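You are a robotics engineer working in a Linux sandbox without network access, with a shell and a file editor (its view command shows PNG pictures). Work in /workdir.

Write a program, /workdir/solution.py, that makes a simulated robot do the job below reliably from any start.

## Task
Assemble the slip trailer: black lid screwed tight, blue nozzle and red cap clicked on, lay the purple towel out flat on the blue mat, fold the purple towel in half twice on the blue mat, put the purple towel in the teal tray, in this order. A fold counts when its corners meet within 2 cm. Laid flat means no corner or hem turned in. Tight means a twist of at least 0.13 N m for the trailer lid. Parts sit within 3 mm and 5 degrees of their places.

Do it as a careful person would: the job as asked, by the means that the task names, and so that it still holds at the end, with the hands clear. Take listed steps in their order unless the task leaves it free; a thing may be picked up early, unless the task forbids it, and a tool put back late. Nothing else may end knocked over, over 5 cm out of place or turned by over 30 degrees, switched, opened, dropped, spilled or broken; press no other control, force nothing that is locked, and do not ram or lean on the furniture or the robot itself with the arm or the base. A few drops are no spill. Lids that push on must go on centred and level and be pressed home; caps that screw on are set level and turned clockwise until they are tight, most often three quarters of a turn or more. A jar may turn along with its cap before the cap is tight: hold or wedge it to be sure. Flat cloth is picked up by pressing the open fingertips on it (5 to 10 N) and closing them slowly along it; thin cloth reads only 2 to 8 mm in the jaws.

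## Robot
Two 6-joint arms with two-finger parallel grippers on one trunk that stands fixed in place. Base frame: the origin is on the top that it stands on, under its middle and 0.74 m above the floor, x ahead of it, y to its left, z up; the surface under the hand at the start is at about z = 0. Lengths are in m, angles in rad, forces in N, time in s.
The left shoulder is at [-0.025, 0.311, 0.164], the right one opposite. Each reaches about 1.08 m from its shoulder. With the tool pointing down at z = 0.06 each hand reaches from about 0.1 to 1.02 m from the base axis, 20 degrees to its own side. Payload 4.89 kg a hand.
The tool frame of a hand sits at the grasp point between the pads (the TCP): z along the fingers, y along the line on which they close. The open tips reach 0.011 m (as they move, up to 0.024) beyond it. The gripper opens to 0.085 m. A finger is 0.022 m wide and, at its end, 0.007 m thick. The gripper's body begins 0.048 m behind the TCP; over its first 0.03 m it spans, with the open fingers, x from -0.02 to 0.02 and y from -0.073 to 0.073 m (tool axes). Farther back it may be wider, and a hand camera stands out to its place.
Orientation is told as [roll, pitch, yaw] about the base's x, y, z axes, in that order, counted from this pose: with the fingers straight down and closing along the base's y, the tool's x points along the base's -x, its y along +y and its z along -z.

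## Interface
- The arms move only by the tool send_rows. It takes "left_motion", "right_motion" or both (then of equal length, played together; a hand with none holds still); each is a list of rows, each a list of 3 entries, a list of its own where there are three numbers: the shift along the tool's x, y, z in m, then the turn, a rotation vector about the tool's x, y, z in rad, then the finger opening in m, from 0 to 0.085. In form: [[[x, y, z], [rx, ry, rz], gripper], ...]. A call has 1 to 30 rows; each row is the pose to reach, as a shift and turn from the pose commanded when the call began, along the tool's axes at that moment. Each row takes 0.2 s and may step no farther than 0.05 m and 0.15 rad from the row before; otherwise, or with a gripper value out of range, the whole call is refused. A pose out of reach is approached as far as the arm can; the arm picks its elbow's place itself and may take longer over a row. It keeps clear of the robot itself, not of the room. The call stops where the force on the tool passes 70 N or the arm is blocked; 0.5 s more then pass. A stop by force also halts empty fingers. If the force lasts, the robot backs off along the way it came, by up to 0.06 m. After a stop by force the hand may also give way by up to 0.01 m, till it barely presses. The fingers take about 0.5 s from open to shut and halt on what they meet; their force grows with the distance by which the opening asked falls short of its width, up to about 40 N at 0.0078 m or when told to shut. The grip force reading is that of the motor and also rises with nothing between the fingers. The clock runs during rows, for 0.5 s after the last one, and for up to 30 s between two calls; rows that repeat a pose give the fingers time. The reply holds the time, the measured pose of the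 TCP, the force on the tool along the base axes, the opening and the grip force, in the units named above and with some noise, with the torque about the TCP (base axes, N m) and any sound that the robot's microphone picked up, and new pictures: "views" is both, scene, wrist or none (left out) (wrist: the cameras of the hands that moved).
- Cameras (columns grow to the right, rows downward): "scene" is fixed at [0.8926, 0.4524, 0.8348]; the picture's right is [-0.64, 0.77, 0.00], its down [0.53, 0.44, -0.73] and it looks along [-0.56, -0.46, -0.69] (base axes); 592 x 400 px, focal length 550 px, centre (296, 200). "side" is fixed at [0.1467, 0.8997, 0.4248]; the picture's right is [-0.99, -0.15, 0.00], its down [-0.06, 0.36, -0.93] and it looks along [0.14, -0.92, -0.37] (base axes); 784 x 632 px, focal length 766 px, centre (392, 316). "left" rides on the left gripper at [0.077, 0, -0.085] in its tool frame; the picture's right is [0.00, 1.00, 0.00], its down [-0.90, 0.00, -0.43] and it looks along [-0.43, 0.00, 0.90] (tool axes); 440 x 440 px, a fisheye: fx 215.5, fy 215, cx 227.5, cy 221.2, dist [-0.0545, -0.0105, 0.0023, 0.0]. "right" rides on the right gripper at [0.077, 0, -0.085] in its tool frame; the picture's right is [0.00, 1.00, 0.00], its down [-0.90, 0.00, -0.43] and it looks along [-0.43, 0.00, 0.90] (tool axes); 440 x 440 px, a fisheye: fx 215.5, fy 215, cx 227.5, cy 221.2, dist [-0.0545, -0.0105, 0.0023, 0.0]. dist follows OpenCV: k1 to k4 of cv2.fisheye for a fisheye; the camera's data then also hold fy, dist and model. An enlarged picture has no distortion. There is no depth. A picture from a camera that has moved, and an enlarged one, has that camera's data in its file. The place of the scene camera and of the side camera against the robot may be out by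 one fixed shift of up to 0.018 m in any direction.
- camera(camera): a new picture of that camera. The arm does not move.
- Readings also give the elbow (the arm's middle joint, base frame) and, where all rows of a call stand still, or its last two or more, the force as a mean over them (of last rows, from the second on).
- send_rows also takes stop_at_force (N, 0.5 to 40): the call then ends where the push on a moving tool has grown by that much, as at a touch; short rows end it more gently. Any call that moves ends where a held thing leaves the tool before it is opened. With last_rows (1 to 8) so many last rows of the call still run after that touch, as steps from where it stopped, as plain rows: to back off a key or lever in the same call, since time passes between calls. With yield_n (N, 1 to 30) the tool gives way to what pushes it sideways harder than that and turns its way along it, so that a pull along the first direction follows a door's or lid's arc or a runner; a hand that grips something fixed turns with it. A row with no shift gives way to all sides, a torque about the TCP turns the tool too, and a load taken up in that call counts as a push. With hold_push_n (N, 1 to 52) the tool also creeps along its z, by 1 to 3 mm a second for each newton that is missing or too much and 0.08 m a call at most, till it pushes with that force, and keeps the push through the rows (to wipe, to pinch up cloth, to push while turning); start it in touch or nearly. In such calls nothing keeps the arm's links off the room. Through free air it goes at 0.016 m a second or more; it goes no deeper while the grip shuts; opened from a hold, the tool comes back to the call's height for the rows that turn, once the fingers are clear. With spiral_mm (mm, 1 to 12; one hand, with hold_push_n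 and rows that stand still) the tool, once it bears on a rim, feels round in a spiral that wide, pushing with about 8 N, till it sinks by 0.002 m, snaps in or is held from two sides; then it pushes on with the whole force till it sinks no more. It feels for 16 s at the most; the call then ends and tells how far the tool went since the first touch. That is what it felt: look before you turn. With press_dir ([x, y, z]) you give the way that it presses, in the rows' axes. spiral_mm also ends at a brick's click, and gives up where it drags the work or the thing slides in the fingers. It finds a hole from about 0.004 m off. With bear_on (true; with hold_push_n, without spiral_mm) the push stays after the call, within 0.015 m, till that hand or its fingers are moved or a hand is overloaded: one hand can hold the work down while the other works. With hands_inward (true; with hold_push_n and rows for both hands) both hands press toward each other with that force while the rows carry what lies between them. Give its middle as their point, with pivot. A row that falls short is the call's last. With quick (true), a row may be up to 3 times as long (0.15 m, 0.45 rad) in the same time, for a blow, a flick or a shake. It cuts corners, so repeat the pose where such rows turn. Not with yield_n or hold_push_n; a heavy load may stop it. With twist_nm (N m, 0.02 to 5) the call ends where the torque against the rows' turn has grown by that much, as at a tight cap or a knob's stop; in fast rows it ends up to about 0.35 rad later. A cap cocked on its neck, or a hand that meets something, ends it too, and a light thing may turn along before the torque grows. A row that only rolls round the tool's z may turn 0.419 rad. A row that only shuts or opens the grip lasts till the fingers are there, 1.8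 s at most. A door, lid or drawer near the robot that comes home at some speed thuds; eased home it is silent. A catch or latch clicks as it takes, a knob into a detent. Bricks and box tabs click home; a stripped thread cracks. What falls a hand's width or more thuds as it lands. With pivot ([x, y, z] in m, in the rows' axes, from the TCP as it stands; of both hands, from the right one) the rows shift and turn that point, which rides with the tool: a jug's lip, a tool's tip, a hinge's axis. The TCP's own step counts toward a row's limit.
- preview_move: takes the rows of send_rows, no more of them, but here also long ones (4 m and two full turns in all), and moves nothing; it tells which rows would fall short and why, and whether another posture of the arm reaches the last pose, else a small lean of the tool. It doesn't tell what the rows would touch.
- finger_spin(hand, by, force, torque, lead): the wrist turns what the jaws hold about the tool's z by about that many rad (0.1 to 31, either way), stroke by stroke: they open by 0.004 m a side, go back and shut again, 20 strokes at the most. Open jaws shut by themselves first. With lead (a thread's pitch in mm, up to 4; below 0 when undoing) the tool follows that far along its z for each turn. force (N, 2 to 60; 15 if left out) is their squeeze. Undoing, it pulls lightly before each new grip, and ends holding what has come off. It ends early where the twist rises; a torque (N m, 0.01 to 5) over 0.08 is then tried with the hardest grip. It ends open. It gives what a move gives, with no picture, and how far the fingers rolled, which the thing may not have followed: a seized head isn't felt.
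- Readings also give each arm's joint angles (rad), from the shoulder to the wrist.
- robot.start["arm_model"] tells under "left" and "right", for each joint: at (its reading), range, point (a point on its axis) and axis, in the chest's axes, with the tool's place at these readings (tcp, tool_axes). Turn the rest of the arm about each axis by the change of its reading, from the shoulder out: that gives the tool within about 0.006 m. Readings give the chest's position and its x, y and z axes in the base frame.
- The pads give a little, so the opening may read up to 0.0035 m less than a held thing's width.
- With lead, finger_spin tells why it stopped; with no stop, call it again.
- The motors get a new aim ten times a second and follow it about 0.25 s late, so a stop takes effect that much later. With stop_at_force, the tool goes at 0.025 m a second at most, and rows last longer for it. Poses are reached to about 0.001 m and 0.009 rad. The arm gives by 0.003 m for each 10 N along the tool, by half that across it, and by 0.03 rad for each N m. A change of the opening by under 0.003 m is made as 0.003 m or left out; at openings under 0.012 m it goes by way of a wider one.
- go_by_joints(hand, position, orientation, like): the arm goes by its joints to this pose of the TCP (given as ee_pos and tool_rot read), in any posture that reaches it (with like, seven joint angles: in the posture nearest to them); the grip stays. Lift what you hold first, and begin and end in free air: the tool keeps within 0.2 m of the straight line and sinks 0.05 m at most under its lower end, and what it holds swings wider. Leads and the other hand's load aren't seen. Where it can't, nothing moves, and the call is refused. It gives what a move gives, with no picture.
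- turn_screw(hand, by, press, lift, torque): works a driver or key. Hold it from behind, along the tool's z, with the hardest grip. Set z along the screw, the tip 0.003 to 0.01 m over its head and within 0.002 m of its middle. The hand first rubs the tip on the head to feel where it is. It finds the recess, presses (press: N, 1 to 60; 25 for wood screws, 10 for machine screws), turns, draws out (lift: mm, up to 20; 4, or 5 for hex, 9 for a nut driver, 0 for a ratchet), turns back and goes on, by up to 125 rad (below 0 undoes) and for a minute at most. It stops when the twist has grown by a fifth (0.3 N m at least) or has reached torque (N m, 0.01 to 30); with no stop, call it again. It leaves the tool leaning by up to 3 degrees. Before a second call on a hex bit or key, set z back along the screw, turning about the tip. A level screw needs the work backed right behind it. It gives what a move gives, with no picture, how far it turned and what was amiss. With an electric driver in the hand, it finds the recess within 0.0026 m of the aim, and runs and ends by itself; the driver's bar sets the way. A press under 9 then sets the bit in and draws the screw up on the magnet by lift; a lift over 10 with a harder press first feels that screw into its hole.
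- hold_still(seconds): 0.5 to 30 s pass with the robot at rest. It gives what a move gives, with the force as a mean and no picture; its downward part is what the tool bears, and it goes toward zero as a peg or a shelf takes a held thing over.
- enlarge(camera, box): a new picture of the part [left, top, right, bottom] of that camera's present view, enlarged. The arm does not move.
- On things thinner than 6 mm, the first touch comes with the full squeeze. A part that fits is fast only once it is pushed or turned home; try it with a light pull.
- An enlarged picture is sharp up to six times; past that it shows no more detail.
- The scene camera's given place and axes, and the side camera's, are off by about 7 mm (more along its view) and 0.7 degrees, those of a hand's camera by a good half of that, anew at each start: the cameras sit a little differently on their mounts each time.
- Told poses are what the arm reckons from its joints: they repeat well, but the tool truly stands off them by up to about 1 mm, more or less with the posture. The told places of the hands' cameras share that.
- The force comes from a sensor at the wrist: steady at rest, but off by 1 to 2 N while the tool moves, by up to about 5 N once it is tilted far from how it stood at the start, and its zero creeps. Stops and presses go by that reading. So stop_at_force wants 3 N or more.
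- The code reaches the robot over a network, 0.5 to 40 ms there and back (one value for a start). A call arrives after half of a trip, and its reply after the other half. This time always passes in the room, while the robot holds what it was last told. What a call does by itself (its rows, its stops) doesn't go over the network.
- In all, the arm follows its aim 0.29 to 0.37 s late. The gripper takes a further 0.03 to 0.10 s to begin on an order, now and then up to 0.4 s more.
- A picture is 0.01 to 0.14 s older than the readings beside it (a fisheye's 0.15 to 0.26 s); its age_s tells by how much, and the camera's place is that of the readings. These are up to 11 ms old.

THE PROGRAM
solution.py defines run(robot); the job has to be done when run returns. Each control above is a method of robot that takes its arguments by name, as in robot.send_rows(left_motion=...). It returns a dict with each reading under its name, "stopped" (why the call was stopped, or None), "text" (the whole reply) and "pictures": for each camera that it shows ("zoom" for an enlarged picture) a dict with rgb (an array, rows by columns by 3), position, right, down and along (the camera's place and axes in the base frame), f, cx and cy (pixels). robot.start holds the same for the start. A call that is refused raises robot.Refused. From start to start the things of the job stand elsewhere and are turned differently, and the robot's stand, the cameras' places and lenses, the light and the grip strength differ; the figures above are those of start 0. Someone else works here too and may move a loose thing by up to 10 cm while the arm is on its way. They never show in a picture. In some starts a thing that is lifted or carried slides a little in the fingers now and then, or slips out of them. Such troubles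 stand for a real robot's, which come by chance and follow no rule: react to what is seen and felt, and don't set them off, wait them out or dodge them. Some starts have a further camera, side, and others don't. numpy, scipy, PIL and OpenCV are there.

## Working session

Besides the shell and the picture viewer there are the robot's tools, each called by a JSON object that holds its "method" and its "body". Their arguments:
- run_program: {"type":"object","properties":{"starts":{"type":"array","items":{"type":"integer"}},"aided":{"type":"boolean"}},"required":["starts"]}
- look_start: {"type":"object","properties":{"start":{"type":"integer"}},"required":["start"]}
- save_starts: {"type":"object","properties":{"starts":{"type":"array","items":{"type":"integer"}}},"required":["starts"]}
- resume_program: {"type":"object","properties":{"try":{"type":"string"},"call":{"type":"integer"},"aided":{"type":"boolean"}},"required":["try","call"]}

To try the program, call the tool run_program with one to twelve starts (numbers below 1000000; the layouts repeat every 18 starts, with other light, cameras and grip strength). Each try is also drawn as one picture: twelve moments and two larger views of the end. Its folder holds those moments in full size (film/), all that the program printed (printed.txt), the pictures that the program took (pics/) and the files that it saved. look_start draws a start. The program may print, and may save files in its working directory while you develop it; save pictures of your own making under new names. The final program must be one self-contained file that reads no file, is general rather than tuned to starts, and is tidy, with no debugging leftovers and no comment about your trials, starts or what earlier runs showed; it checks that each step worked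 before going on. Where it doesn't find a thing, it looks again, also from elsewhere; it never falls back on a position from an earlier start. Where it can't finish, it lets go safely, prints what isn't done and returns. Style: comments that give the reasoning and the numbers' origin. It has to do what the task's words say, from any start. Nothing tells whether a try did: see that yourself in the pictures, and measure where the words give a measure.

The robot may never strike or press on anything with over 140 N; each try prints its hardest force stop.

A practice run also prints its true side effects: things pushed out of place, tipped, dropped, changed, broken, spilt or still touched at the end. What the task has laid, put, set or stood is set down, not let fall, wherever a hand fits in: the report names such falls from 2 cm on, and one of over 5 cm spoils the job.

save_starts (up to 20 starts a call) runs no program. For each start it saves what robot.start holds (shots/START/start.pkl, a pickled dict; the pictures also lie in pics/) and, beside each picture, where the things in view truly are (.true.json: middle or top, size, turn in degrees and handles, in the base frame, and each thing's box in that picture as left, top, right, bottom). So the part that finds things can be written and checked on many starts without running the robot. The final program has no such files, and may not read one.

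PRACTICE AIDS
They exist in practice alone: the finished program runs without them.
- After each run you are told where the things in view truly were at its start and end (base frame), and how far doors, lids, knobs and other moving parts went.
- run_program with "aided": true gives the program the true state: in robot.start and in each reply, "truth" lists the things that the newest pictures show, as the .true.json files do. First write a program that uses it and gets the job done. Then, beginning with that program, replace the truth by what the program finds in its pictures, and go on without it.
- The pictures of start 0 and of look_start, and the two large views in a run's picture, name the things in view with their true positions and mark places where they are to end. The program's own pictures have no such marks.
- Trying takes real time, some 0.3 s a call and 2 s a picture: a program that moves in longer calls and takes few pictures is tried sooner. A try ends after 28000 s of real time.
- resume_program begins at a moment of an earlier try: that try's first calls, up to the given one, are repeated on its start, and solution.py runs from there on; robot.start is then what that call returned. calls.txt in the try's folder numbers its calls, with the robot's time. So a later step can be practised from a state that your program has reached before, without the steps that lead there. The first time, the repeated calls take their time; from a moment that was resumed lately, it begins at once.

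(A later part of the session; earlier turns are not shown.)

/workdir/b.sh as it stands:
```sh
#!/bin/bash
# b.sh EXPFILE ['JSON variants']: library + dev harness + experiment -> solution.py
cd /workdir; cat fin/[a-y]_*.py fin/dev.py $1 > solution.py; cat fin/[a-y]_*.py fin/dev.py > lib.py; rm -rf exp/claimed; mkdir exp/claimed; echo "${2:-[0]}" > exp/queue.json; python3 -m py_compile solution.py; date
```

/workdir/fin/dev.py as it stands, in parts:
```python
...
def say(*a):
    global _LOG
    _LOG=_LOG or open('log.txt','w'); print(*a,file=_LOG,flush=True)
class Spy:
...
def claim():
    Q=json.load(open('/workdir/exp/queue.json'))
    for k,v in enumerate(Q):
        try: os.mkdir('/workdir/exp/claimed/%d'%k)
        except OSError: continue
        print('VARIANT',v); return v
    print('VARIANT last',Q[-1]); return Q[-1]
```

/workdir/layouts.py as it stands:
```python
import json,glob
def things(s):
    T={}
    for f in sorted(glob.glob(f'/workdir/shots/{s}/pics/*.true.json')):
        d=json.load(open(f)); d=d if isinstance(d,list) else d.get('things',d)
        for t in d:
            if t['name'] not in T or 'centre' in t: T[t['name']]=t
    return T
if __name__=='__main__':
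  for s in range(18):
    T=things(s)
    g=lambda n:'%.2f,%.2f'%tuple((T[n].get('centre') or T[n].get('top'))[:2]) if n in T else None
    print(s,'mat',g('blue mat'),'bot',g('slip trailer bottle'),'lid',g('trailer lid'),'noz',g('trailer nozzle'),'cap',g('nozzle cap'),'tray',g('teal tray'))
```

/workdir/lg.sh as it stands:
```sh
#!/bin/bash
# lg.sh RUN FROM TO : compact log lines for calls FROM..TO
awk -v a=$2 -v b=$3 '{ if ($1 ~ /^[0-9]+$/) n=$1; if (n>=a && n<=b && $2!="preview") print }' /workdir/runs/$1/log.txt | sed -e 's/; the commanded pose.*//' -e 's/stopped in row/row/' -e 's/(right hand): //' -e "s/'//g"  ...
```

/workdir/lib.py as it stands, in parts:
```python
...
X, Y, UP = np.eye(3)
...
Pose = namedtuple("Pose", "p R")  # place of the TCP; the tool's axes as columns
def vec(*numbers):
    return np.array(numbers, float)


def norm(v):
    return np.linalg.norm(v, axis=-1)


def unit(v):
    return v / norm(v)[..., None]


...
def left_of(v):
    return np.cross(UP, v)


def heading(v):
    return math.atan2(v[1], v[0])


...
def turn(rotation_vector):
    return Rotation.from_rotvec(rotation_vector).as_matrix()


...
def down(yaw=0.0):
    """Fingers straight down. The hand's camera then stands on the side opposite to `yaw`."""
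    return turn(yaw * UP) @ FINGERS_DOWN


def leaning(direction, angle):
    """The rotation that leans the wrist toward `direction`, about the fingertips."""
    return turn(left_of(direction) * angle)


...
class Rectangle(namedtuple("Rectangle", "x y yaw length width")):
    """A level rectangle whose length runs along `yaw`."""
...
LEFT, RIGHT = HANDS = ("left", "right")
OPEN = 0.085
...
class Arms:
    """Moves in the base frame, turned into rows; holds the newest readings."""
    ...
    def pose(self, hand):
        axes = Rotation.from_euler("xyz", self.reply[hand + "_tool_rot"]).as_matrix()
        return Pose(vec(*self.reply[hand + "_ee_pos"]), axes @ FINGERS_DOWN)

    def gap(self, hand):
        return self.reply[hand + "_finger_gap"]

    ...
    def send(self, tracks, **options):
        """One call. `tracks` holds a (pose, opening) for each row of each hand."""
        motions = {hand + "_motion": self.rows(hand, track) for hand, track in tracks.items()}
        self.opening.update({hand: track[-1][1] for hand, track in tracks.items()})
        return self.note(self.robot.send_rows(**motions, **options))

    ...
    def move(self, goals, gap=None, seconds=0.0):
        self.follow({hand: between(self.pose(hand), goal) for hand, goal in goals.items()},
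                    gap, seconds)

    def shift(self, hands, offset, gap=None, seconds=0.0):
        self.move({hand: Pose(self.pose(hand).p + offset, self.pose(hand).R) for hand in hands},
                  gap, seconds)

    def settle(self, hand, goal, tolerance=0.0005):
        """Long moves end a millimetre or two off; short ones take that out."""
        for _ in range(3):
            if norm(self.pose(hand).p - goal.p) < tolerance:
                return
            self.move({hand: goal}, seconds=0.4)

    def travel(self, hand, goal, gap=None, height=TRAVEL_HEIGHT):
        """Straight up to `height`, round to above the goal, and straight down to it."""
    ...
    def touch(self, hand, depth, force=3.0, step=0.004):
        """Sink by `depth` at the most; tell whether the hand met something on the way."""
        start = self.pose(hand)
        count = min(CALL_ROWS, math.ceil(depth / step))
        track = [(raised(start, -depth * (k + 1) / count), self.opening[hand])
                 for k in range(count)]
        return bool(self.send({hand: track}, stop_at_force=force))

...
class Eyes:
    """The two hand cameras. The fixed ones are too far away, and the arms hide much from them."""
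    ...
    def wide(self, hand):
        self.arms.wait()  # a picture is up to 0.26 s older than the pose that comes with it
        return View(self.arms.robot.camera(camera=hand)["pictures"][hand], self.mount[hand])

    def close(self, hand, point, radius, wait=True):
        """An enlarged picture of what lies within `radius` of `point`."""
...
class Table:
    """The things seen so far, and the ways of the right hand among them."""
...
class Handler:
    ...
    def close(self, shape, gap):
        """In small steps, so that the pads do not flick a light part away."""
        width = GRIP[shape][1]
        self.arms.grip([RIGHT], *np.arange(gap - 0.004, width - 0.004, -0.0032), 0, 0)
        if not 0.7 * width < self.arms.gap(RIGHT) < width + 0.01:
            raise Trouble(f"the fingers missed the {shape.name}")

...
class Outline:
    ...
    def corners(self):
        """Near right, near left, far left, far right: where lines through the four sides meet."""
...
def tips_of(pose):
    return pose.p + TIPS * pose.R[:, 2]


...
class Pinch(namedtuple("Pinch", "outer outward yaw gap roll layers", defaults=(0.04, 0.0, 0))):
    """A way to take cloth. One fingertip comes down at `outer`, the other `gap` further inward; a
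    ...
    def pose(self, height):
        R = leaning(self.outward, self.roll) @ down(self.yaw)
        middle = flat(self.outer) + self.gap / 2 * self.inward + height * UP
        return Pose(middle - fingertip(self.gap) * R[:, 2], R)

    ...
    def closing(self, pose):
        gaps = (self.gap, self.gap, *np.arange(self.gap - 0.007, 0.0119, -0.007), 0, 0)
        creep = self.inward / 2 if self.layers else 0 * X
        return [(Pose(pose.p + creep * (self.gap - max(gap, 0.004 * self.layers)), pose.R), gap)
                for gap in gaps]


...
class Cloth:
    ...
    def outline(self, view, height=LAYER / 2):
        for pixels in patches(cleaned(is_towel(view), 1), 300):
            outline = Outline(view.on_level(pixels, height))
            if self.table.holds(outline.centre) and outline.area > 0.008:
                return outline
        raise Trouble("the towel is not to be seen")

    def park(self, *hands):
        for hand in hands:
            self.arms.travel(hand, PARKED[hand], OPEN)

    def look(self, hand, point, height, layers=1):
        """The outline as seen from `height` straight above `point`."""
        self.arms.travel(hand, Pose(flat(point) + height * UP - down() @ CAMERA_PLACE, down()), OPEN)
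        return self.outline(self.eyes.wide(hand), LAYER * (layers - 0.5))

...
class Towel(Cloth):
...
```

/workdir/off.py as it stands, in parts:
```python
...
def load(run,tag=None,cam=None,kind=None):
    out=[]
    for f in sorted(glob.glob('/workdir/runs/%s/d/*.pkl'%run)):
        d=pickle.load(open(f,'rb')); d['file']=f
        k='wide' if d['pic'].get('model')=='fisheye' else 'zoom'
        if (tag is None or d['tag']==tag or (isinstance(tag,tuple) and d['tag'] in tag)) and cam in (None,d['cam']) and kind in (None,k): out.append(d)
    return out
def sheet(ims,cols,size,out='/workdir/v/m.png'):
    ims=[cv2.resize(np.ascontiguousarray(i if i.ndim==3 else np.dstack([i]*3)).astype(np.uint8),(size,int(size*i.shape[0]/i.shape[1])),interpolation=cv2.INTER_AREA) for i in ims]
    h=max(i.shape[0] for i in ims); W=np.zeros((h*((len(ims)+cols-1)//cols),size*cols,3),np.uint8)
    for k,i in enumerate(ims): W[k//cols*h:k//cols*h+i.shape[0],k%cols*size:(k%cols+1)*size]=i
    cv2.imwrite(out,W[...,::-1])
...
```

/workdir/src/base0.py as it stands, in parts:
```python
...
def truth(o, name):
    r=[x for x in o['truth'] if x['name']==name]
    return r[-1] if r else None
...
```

View /workdir/v/m.png

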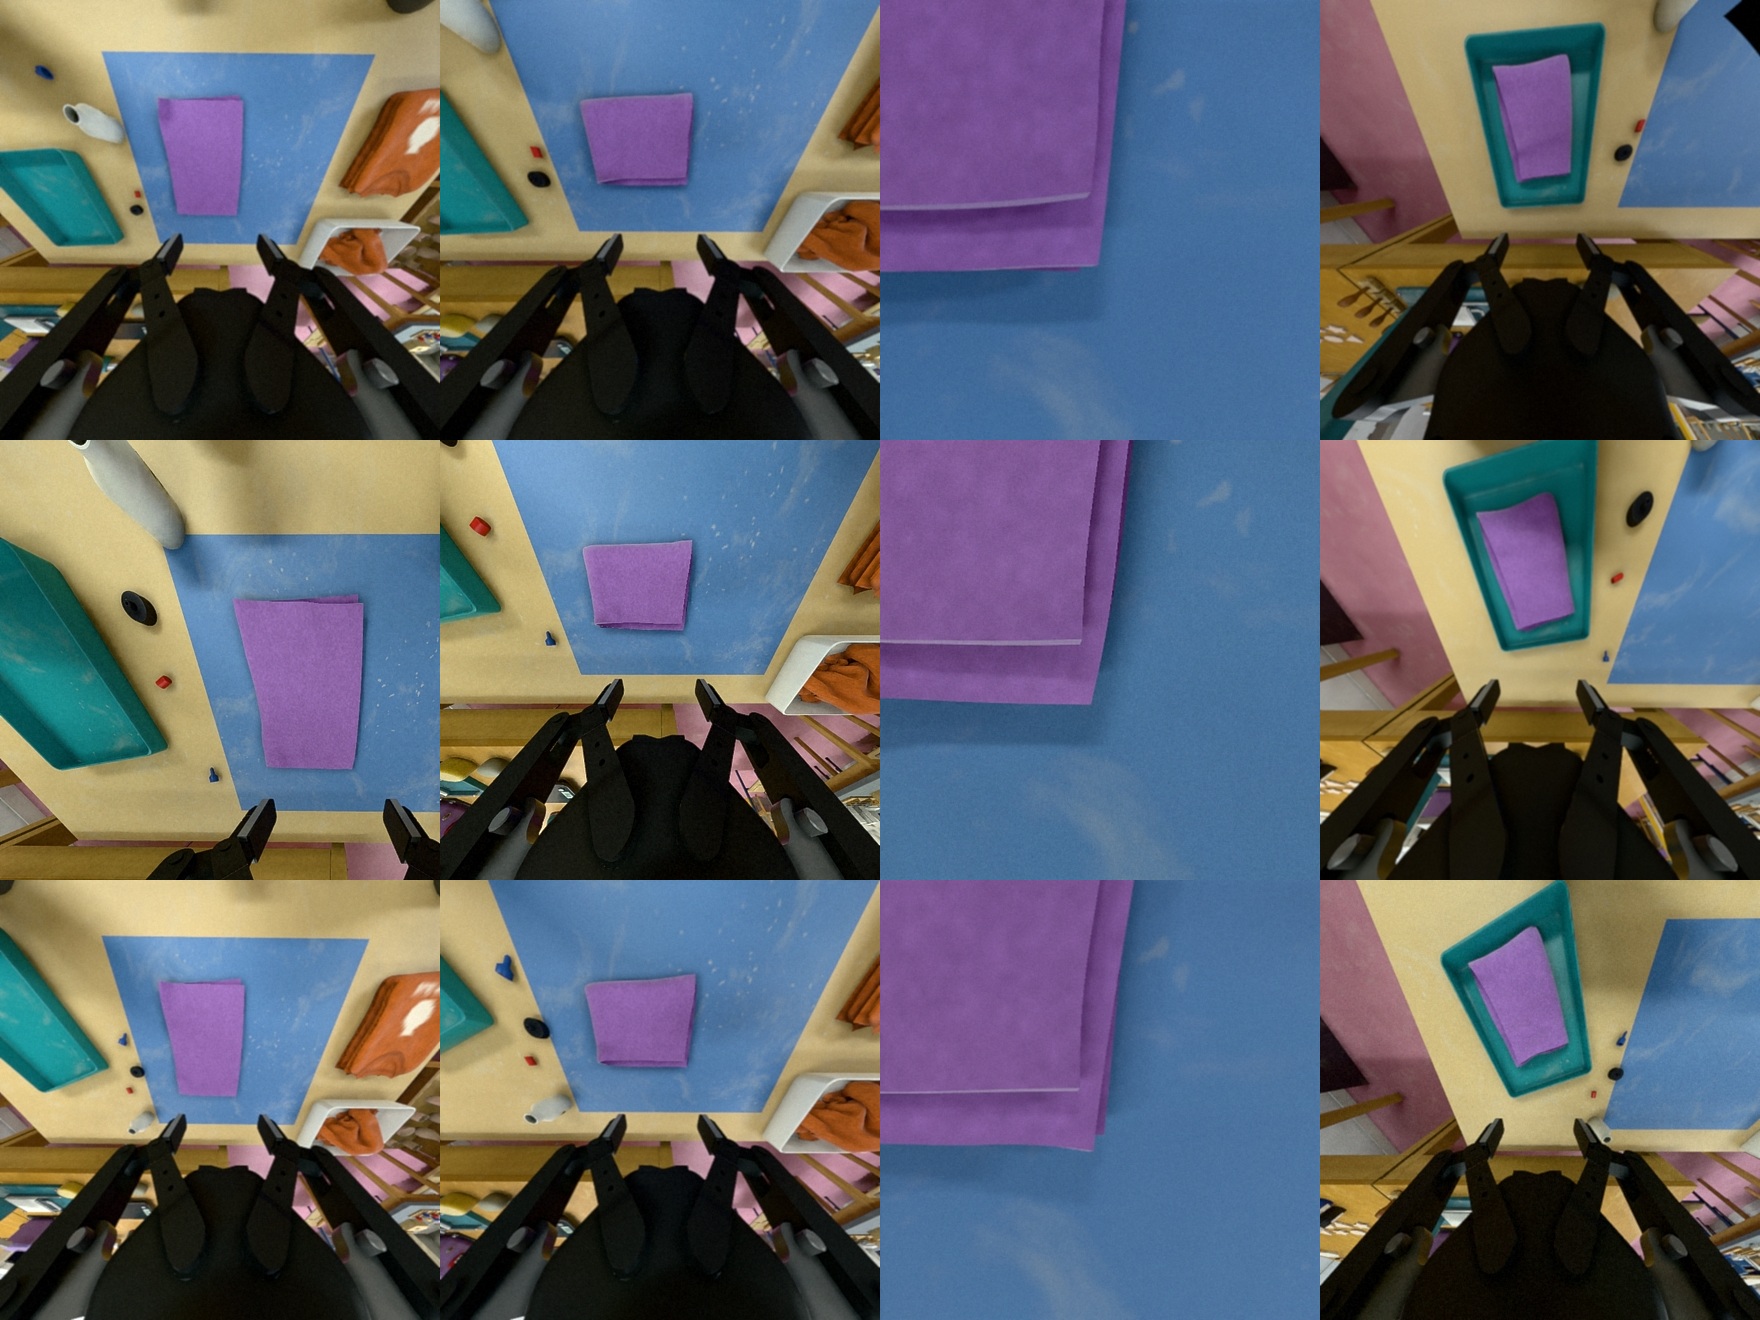

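```bash
cd /workdir && ls runs/045_start8/film | tr '\n' ' '; grep -n "" runs/045_start12/calls.txt | sed -n 70,84p | cut -c1-100; ./lg.sh 045_start12 69 80 170;  ./lg.sh 045_start8 127 140 170; ./lg.sh 045_start11 127 139 170; python3 - <<'E'
from off import *
ims=[d['pic']['rgb'] for d in load('045_start12','flat','left')[-3:-2]]+[d['pic']['rgb'] for d in load('045_start8','tray')]+[d['pic']['rgb'] for d in load('045_start11','tray')[:2]]
sheet(ims,3,440)
E
```

```text
00_0s.png 01_23s.png 02_46s.png 03_65s.png 04_92s.png 05_112s.png 06_136s.png 07_163s.png 08_196s.png 09_233s.png 10_276s.png 11_315s.png 70:70 130.9 s send_rows
71:71 132.7 s send_rows
72:72 138.9 s send_rows
73:73 140.2 s send_rows
74:74 141.4 s send_rows
75:75 149.1 s send_rows
76:76 150.1 s send_rows
77:77 151.7 s send_rows
78:78 152.6 s send_rows
79:79 156.8 s send_rows
80:80 157.7 s send_rows
81:81 160.1 s send_rows
82:82 161.1 s hold_still
83:83 161.1 s camera
84:84 161.1 s enlarge
69 r t 127.0 [.4917,-.0091,.0277] [.007,.009,-1.002] F [1.6,2.9,1.8] T [.02,.03,-.03] gap .0045 29.7 {hold_push_n: 10}
PINCH {right: .0045}
70 l t 13.9 [.2579,.2675,.3408] [-.005,.007,.801] F [-.9,-1.5,-1.8] T [.02,.05,.33] gap .007 17.5 
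70 r t 13.9 [.2447,-.0969,.3361] [.0,-.002,-1.566] F [-.2,9.5,-.6] T [.21,-.03,.05] gap .0038 3.6 
71 l t 132.7 [.2584,.2679,.2895] [-.005,.007,.801] F [.5,-9.7,-.4] T [-.11,.1,.35] gap .007 16.7 
71 r t 132.7 [.2442,-.0968,.291] [.0,-.002,-1.566] F [.0,9.4,-.2] T [.22,-.01,.05] gap .0038 29.8 
72 l t 138.9 [.5585,.2644,.033] [-.004,.005,.799] F [-.8,-8.7,-.1] T [.02,-.04,.36] gap .007 17.5 
72 r t 138.9 [.5443,-.099,.032] [.0,-.004,-1.566] F [-.7,8.3,.1] T [.11,-.03,.04] gap .0038 29.9 
73 l t 14.2 [.5589,.2639,.0291] [-.003,.009,.805] F [.2,-4.7,-.4] T [-.12,.1,.27] gap .007 17.0 {stop_at_force: 3.0}
    >> ["row 4 (left hand): the force on the tool changed by as much as was asked
74 r t 141.4 [.5441,-.0966,.0305] [.002,.0,-1.565] F [-.3,4.1,.1] T [.09,-.07,.05] gap .0038 29.6 {stop_at_force: 3.0}
    >> ["row 4 the force on the tool changed by as much as was asked
75 l t 149.1 [.5599,.264,.0252] [.005,.007,.81] F [.3,-4.2,4.8] T [.0,.25,.26] gap .0397 .1 {hold_push_n: 6}
75 r t 149.1 [.5448,-.0983,.0266] [-.002,.002,-1.571] F [.4,2.4,4.9] T [.08,.06,-.04] gap .0403 .0 {hold_push_n: 6}
76 l t 15.1 [.5599,.264,.0252] [.005,.007,.81] F [.3,-4.3,5.2] T [.02,.25,.26] gap .0397 .1 
76 r t 15.1 [.5448,-.0983,.0266] [-.002,.002,-1.571] F [.3,2.9,5.0] T [.02,.06,-.06] gap .0403 .0 
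77 l t 151.7 [.558,.2648,.1718] [.004,.002,.807] F [-.1,-.7,-1.3] T [.13,.03,.11] gap .04 .1 
77 r t 151.7 [.5437,-.0981,.1745] [.0,-.002,-1.569] F [-.3,.1,.0] T [-.01,-.05,.01] gap .0403 .1 
78 r t 152.6 [.5436,-.0979,.2001] [.0,-.002,-1.569] F [.1,.2,-.3] T [-.04,.01,-.01] gap .0403 .0 
79 r t 156.8 [.4509,-.5006,.3308] [-.005,.002,.006] F [.3,.6,-.3] T [-.08,.05,-.01] gap .0851 .1 
80 l t 157.7 [.5579,.2649,.2] [.004,.002,.807] F [.4,.5,-1.6] T [-.02,.1,.12] gap .04 .0 
127 enlarge {camera: left,box: [232,115,312,194]} f2
128 l t 263.1 [.5641,.139,.1999] [.002,.002,-.002] F [-.3,-.2,.4] T [.04,-.04,.0] gap .0847 .0 
129 l t 267.2 [.3795,.5502,.3488] [.0,.0,-.002] F [-.1,-.8,.5] T [.13,-.03,.01] gap .0847 .0 
130 r t 273.1 [.4639,.1827,.198] [-.401,.001,.007] F [.5,-.5,.1] T [.02,.07,-.04] gap .06 .1 
131 r t 274.2 [.4645,.1819,.1388] [-.404,-.004,.007] F [.4,-.6,.6] T [.1,.05,-.01] gap .06 .1 
132 r t 276.1 [.4644,.183,.0599] [-.401,-.003,.007] F [.3,-.4,.6] T [.05,.07,-.04] gap .06 .0 
133 r t 278.6 [.4645,.1835,.0305] [-.399,-.003,.007] F [.4,-1.4,1.7] T [.08,.11,-.01] gap .06 .0 {stop_at_force: 3.0}
    >> ["row 10 the force on the tool changed by as much as was asked
134 r t 282.0 [.4646,.16,.0319] [-.407,-.004,.009] F [-.8,.9,9.6] T [.0,.15,-.04] gap .0125 37.5 {hold_push_n: 10}
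PINCH {right: .0125}
135 r t 285.7 [.4648,.0382,.1968] [-.4,-.003,.009] F [.2,-.3,-.6] T [.07,.05,-.01] gap .0084 37.9 
136 r t 287.6 [.465,.0386,.3579] [-.403,.0,.003] F [.4,-.7,-.3] T [.15,.05,.0] gap .0084 37.5 
137 r t 294.3 [.4128,-.3048,.3556] [-.405,.0,-2.009] F [.0,.7,-1.2] T [.01,-.05,.17] gap .0084 37.0 
139 camera {camera: right} tray
TRAY Rectangle(x=.521629810333252,y=-.34450265765190125,yaw=-.44587401971017293,length=.293230801820755,width=.22987890243530273) True Rectangle(x=.5280367136001587,y=-.3
140 r t 297.3 [.4195,-.3051,.3557] [-.405,.0,-2.009] F [-.6,.6,-1.1] T [.02,-.12,.17] gap .0084 36.7 
127 l t 253.6 [.3777,.5491,.35] [.0,.003,-.002] F [-.2,1.3,-.1] T [-.18,-.02,.0] gap .0853 .0 
128 r t 259.1 [.4651,.1338,.2012] [-.394,.003,.04] F [-.2,1.9,-1.1] T [-.3,-.03,.01] gap .0609 .0 
129 r t 26.2 [.4663,.1339,.139] [-.398,.0,.038] F [-.2,2.2,-.1] T [-.28,-.04,.01] gap .0609 .2 
130 r t 262.2 [.4668,.1339,.0593] [-.398,.0,.038] F [-.5,1.6,-1.0] T [-.27,-.07,.04] gap .0609 .1 
131 r t 264.6 [.4672,.1341,.0313] [-.396,.0,.038] F [-.5,2.1,-.3] T [-.32,-.02,.02] gap .0609 .1 {stop_at_force: 3.0}
    >> ["row 9 the force on the tool changed by as much as was asked
132 r t 267.9 [.468,.1115,.0345] [-.402,.002,.037] F [.2,5.0,9.4] T [-.33,.06,-.08] gap .0129 31.2 {hold_push_n: 10}
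PINCH {right: .0129}
133 r t 271.6 [.4729,-.0098,.199] [-.4,.005,.036] F [.6,2.3,-2.1] T [-.29,.06,-.06] gap .0116 28.3 
134 r t 273.6 [.4721,-.0101,.3579] [-.4,.005,.036] F [-.2,1.4,-2.1] T [-.18,-.04,-.01] gap .0116 28.1 
135 r t 28.3 [.3881,-.4097,.355] [-.4,.002,-1.511] F [.8,-.9,-2.1] T [.19,.19,.13] gap .0112 25.9 
137 camera {camera: right} tray
TRAY Rectangle(x=.49709707498550415,y=-.39171990752220154,yaw=.053338006693945506,length=.282817542552948,width=.2248171716928482) True Rectangle(x=.49608319997787476,y=-
138 r t 283.2 [.387,-.4159,.3556] [-.4,.002,-1.511] F [.9,-.5,-1.6] T [.13,.16,.16] gap .0112 26.0 
139 r t 285.1 [.3867,-.4167,.2121] [-.4,.002,-1.511] F [.5,-.4,-.7] T [.11,.08,.17] gap .0112 26.0 
```

View /workdir/v/m.png

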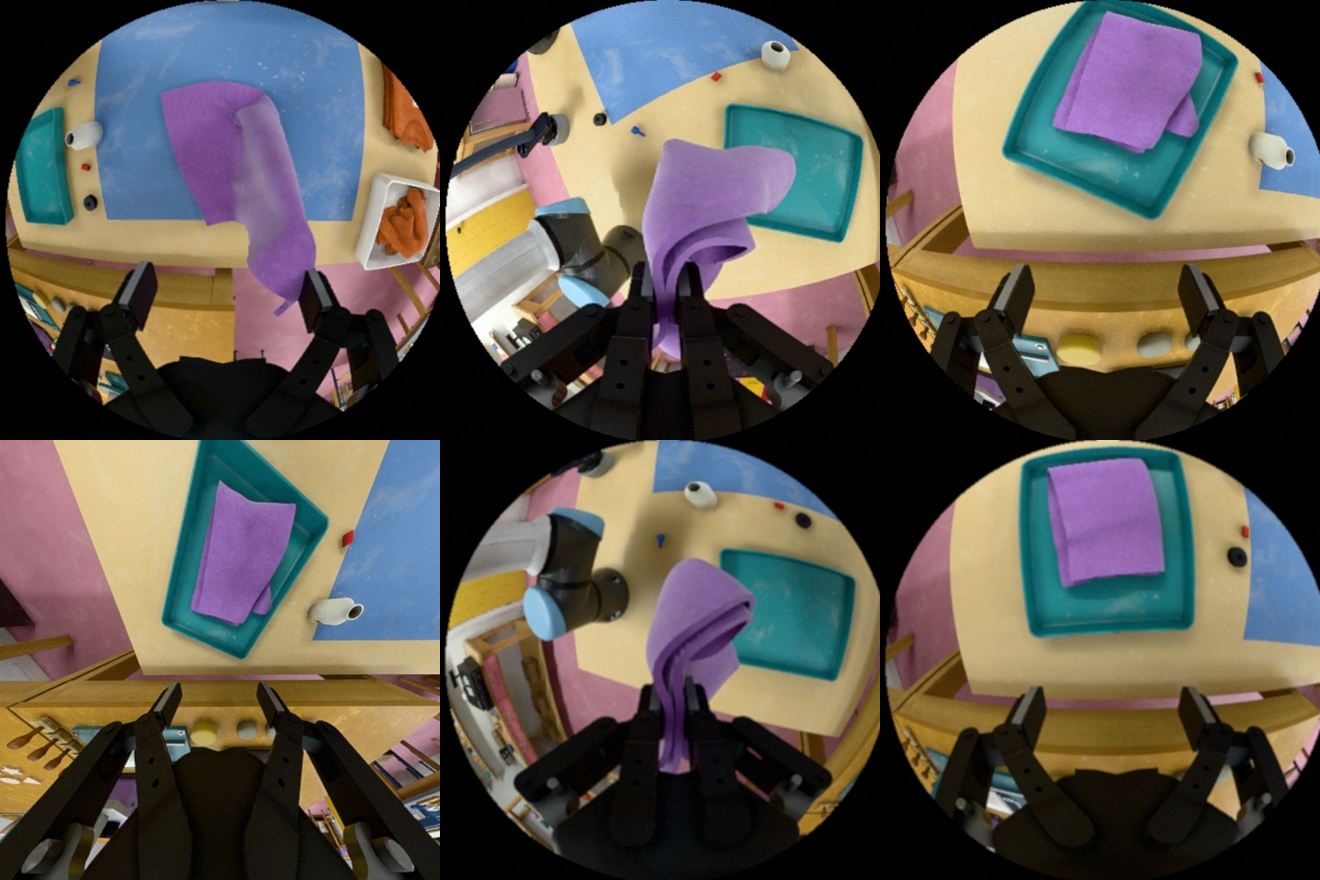

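```bash
cd /workdir && cat >> fin/dev.py <<'E'
def restore(T,run):
    l=[l for l in open('/workdir/runs/%s/log.txt'%run) if l.startswith('SURVEY')][0].replace('np.float64','')
    T.mat,T.tray=[Rectangle(*[float(x) for x in re.findall(r'=\(?(-?[\d.e-]+)',m)]) for m in re.findall(r'Rectangle\((.*?width=\(?[\d.]+)',l)]
    for h in HANDS: T.eyes.mount[h]=np.array([float(x) for x in re.search(r"'%s': array\(\[([^\]]*)\]"%h,l).group(1).split(',')])
    T.trailer_top=0.124
def rel(r,tag):
    t=r.truth['purple towel']; C=np.array(t['own_corners'])
    say('TRUTH',tag,C.tolist(),t['lies_open'],t['top_z']); return C,t
def show(o): say('OUTLINE',o.corners.round(4).tolist(),o.sides,o.blunt,round(o.area,4))
def stack(r,tag,yaw=0.0):
    C,t=rel(r,tag); D=C[:,None]-C[None]; R=turn(-yaw*UP)
    print(tag,r.n,' '.join(n+str(np.round(1e3*R@(C[i]-C[3])).astype(int).tolist()).replace(' ','') for n,i in (('B',2),('C',1),('D',0))),'xy %.1f'%(1e3*norm(D[...,:2]).max()),'top',t['top_z'])
E
cat > exp/f5.py <<'E'
V={}
def run(robot):
    r=Spy(robot); a=Arms(r); e=Eyes(a); T=Table(a,e); W=Towel(T); V.update(claim()); restore(T,'045_start8')
    o=W.outline(e.wide(LEFT),0.021); show(o); stack(r,'F2')
    _, near, far, crease = o.corners
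    outward = left_of(unit(far - near)); spot = far - 0.057 * unit(far - near)
    a.travel(LEFT,Pose(vec(0.63,far[1]+0.05,0.07),leaning(X,1.0)@down(math.pi/2)),OPEN)
    p=Pinch(spot + 0.007 * outward, outward, heading(far - near), V['g'], V['roll'], 4)
    a.travel(RIGHT,p.pose(0.11),p.gap); a.move({RIGHT:p.pose(0.03)},seconds=1.2); a.settle(RIGHT,p.pose(0.03),0.001); a.touch(RIGHT,0.04)
    tr=p.closing(a.pose(RIGHT)); r.tag='side'; look=lambda: e.close(LEFT,spot-0.025*outward+0.025*UP,0.055)
    look(); last=a.pose(RIGHT)
    for k0,k1 in ((0,2),(2,4),(4,6),(6,8),(8,20)):
        now=a.pose(RIGHT); seg=tr[k0:k1]
        if not seg: break
        a.send({RIGHT:[(Pose(now.p+q.p-last.p,now.R),g) for q,g in seg]},hold_push_n=V.get('push',10)); last=seg[-1][0]; look()
    for dz in (0.015,0.03):
        a.shift([RIGHT],dz*UP,seconds=1); print(a.gap(RIGHT)); e.close(LEFT,tips_of(a.pose(RIGHT)),0.055)
    stack(r,'lifted')
E
./b.sh exp/f5.py '[{"g":0.06,"roll":0.4}]'
```

```text
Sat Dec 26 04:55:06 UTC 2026
```

{"method": "resume_program", "body": {"try": "045_start8", "call": 127, "aided": true}}

```text
start 8: the program crashed; ended at 276 s after 6 calls; force stops 0; side effects: none; picture: runs/046_start8/film.png
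truly, at the start (base frame, m): slip trailer bottle middle [0.584, -0.116, 0.042], turned 92.0 degrees; trailer lid middle [0.16, -0.069, 0.013], turned 109.0 degrees; trailer nozzle middle [0.245, -0.153, 0.007], turned -60.0 degrees; nozzle cap middle [0.453, -0.114, 0.008], turned -153.0 degrees; purple towel middle [0.3, 0.222, 0.021], its own corners [[0.219, 0.204, 0.003], [0.323, 0.298, 0.004], [0.432, 0.205, 0.003], [0.239, 0.124, 0.003]], 29% lying open; blue mat top [0.42, 0.175, 0.0], turned -90.0 degrees; teal tray top [0.527, -0.344, 0.004], turned -116.0 degrees; teal tray middle [0.527, -0.344, 0.02], turned -26.0 degrees; clay pat middle [0.86, -0.15, 0.134], turned -79.0 degrees; round sponge middle [0.87, -0.41, 0.134]; clay pat middle [0.86, -0.3, 0.134], turned -81.0 degrees; clay pat middle [0.86, -0.225, 0.134], turned -79.0 degrees
truly, at the end (base frame, m): slip trailer bottle middle [0.584, -0.116, 0.042], turned 92.0 degrees; trailer lid middle [0.16, -0.069, 0.013], turned 109.0 degrees; trailer nozzle middle [0.245, -0.153, 0.007], turned -60.0 degrees; nozzle cap middle [0.453, -0.114, 0.008], turned -153.0 degrees; purple towel middle [0.453, 0.102, 0.011], its own corners [[0.504, 0.194, 0.027], [0.523, 0.198, 0.017], [0.522, 0.196, 0.011], [0.516, 0.191, 0.003]], 27% lying open; blue mat top [0.42, 0.175, 0.0], turned -90.0 degrees; teal tray top [0.527, -0.344, 0.004], turned -116.0 degrees; shirt basket middle [0.65, 0.62, 0.03], turned -90.0 degrees; orange t-shirt middle [0.655, 0.625, 0.036], its own corners (two of the hem, then the upper outer ends) [[0.585, 0.623, 0.006], [0.647, 0.624, 0.006], [0.685, 0.529, 0.005], [0.598, 0.705, 0.009]], the middle of its top edge [0.74, 0.627, 0.007], 19% lying open; folded orange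 t-shirt middle [0.351, 0.6, 0.031], turned -89.0 degrees
VARIANT {'g': 0.06, 'roll': 0.4}
F2 2 B[6,5,8] C[7,7,14] D[-12,3,24] xy 19.4 top 0.036
Traceback (most recent call last):
  File "solution.py", line 1777, in run
    a.travel(RIGHT,p.pose(0.11),p.gap); a.move({RIGHT:p.pose(0.03)},seconds=1.2); a.settle(RIGHT,p.pose(0.03),0.001); a.touch(RIGHT,0.04)
    ~~~~~~~~^^^^^^^^^^^^^^^^^^^^^^^^^^
  File "solution.py", line 293, in travel
    self.follow({hand: round_the_base(hand, self.pose(hand), at_least(goal, height))}, gap)
    ~~~~~~~~~~~^^^^^^^^^^^^^^^^^^^^^^^^^^^^^^^^^^^^^^^^^^^^^^^^^^^^^^^^^^^^^^^^^^^^^^^^^^^^
  File "solution.py", line 271, in follow
    raise Trouble(f"a move ended early ({stopped or 'out of reach'})")
<run_path>.Trouble: a move ended early (out of reach)
```

```bash
cd /workdir && python3 - <<'E'
p='exp/f5.py'; s=open(p).read()
s=s.replace("a.travel(LEFT,Pose(vec(0.63,far[1]+0.05,0.07),leaning(X,1.0)@down(math.pi/2)),OPEN)","W.park(LEFT)")
s=s.replace("heading(far - near), V['g']","heading(near - far), V['g']")
s=s.replace("look=lambda: e.close(LEFT,spot-0.025*outward+0.025*UP,0.055)","look=lambda: e.close(RIGHT,tips_of(a.pose(RIGHT))+0.015*X+0.005*UP,0.06)")
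s=s.replace("e.close(LEFT,tips_of(a.pose(RIGHT)),0.055)","look()")
open(p,'w').write(s)
E
./b.sh exp/f5.py '[{"g":0.06,"roll":0.4}]'
```

```text
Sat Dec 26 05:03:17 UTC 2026
```

{"method": "resume_program", "body": {"try": "045_start8", "call": 127, "aided": true}}

```text
start 8: the program ran to its end; ended at 300 s after 32 calls; force stops 0; side effects: club towel is still touched; picture: runs/047_start8/film.png
truly, at the start (base frame, m): slip trailer bottle middle [0.584, -0.116, 0.042], turned 92.0 degrees; trailer lid middle [0.16, -0.069, 0.013], turned 109.0 degrees; trailer nozzle middle [0.245, -0.153, 0.007], turned -60.0 degrees; nozzle cap middle [0.453, -0.114, 0.008], turned -153.0 degrees; purple towel middle [0.3, 0.222, 0.021], its own corners [[0.219, 0.204, 0.003], [0.323, 0.298, 0.004], [0.432, 0.205, 0.003], [0.239, 0.124, 0.003]], 29% lying open; blue mat top [0.42, 0.175, 0.0], turned -90.0 degrees; teal tray top [0.527, -0.344, 0.004], turned -116.0 degrees; teal tray middle [0.527, -0.344, 0.02], turned -26.0 degrees; clay pat middle [0.86, -0.15, 0.134], turned -79.0 degrees; round sponge middle [0.87, -0.41, 0.134]; clay pat middle [0.86, -0.3, 0.134], turned -81.0 degrees; clay pat middle [0.86, -0.225, 0.134], turned -79.0 degrees
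truly, at the end (base frame, m): slip trailer bottle middle [0.584, -0.116, 0.042], turned 92.0 degrees; trailer lid middle [0.16, -0.069, 0.013], turned 109.0 degrees; trailer nozzle middle [0.245, -0.153, 0.007], turned -60.0 degrees; nozzle cap middle [0.453, -0.114, 0.008], turned -153.0 degrees; purple towel middle [0.454, 0.1, 0.024], its own corners [[0.497, 0.147, 0.092], [0.504, 0.183, 0.058], [0.508, 0.182, 0.053], [0.505, 0.182, 0.034]], 23% lying open; blue mat top [0.42, 0.175, 0.0], turned -90.0 degrees; teal tray top [0.527, -0.344, 0.004], turned -116.0 degrees; folded orange t-shirt middle [0.351, 0.6, 0.031], turned -89.0 degrees; folded orange t-shirt middle [0.35, 0.592, 0.01], turned -91.0 degrees; orange t-shirt middle [0.655, 0.625, 0.036], its own corners (two of the hem, then the upper outer ends) [[0.585, 0.623, 0.006], [0.647, 0.624, 0.006], [0.685, 0.529, 0.005], [0.598, 0.705, 0.009]], the middle of its top edge [0.74, 0.627, 0.007], 19% lying open; shirt basket middle [0.65, 0.62, 0.03], turned -90.0 degrees
truly, parts that move: clay scale tare button slides from 0 (shut) to 2 (open) mm: -0 at the start, -0 to -0 on the way, -0 at the end
VARIANT {'g': 0.06, 'roll': 0.4}
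F2 2 B[6,5,8] C[7,7,14] D[-12,3,24] xy 19.4 top 0.036
0.0099
0.0099
lifted 32 B[3,0,19] C[-1,1,24] D[-8,-35,58] xy 36.7 top 0.092
```

```bash
cd /workdir && python3 - <<'E'
from off import *
sheet([d['pic']['rgb'] for d in load('047_start8','side')],4,400)
E
./lg.sh 047_start8 6 40 150 | grep -v enlarge
```

```text
6 r t 276.7 [.4647,.1829,.2003] [.4,.0,-3.135] F [.4,-.6,.5] T [.06,.05,-.01] gap .06 .0 
7 r t 277.8 [.4643,.1826,.1393] [.4,.0,-3.136] F [.8,-.6,-.1] T [.06,.11,-.05] gap .06 .1 
8 r t 279.7 [.4651,.1829,.0592] [.4,.0,-3.136] F [.7,-.6,.9] T [.12,.11,-.04] gap .06 .1 
9 r t 282.2 [.4649,.1828,.0307] [.398,.0,-3.136] F [.0,-.9,1.8] T [.09,.04,-.01] gap .06 .1 {stop_at_force: 3.0}
    >> ["row 9 the force on the tool changed by as much as was asked
12 r t 284.4 [.4652,.1836,.0294] [.385,.0,-3.135] F [-1.4,3.5,8.2] T [.38,.14,-.01] gap .0609 2.4 {hold_push_n: 10}
15 r t 286.6 [.4655,.176,.0305] [.393,.003,-3.135] F [.1,2.8,5.5] T [.24,.16,-.07] gap .0452 1.4 {hold_push_n: 10}
18 r t 288.7 [.4656,.1679,.0293] [.398,.005,-3.135] F [.3,1.4,2.9] T [-.02,.07,-.03] gap .0319 1.4 {hold_push_n: 10}
21 r t 29.9 [.4657,.1603,.0302] [.4,.007,-3.135] F [-.1,1.9,5.8] T [-.06,.06,-.01] gap .0188 5.5 {hold_push_n: 10}
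24 r t 293.3 [.4656,.158,.0316] [.405,.007,-3.133] F [.3,-2.1,11.6] T [-.17,.1,-.03] gap .0125 38.0 {hold_push_n: 10}
27 r t 296.1 [.4652,.1571,.0414] [.398,.002,-3.135] F [.2,-1.0,.8] T [.08,.03,-.04] gap .0099 29.1 
30 r t 298.9 [.465,.1577,.0718] [.398,.002,-3.135] F [.2,-.8,.0] T [.08,.06,-.03] gap .0099 28.8 
TRUTH lifted [[.497,.147,.092],[.504,.183,.058],[.508,.182,.053],[.505,.182,.034]] .23 .092
```

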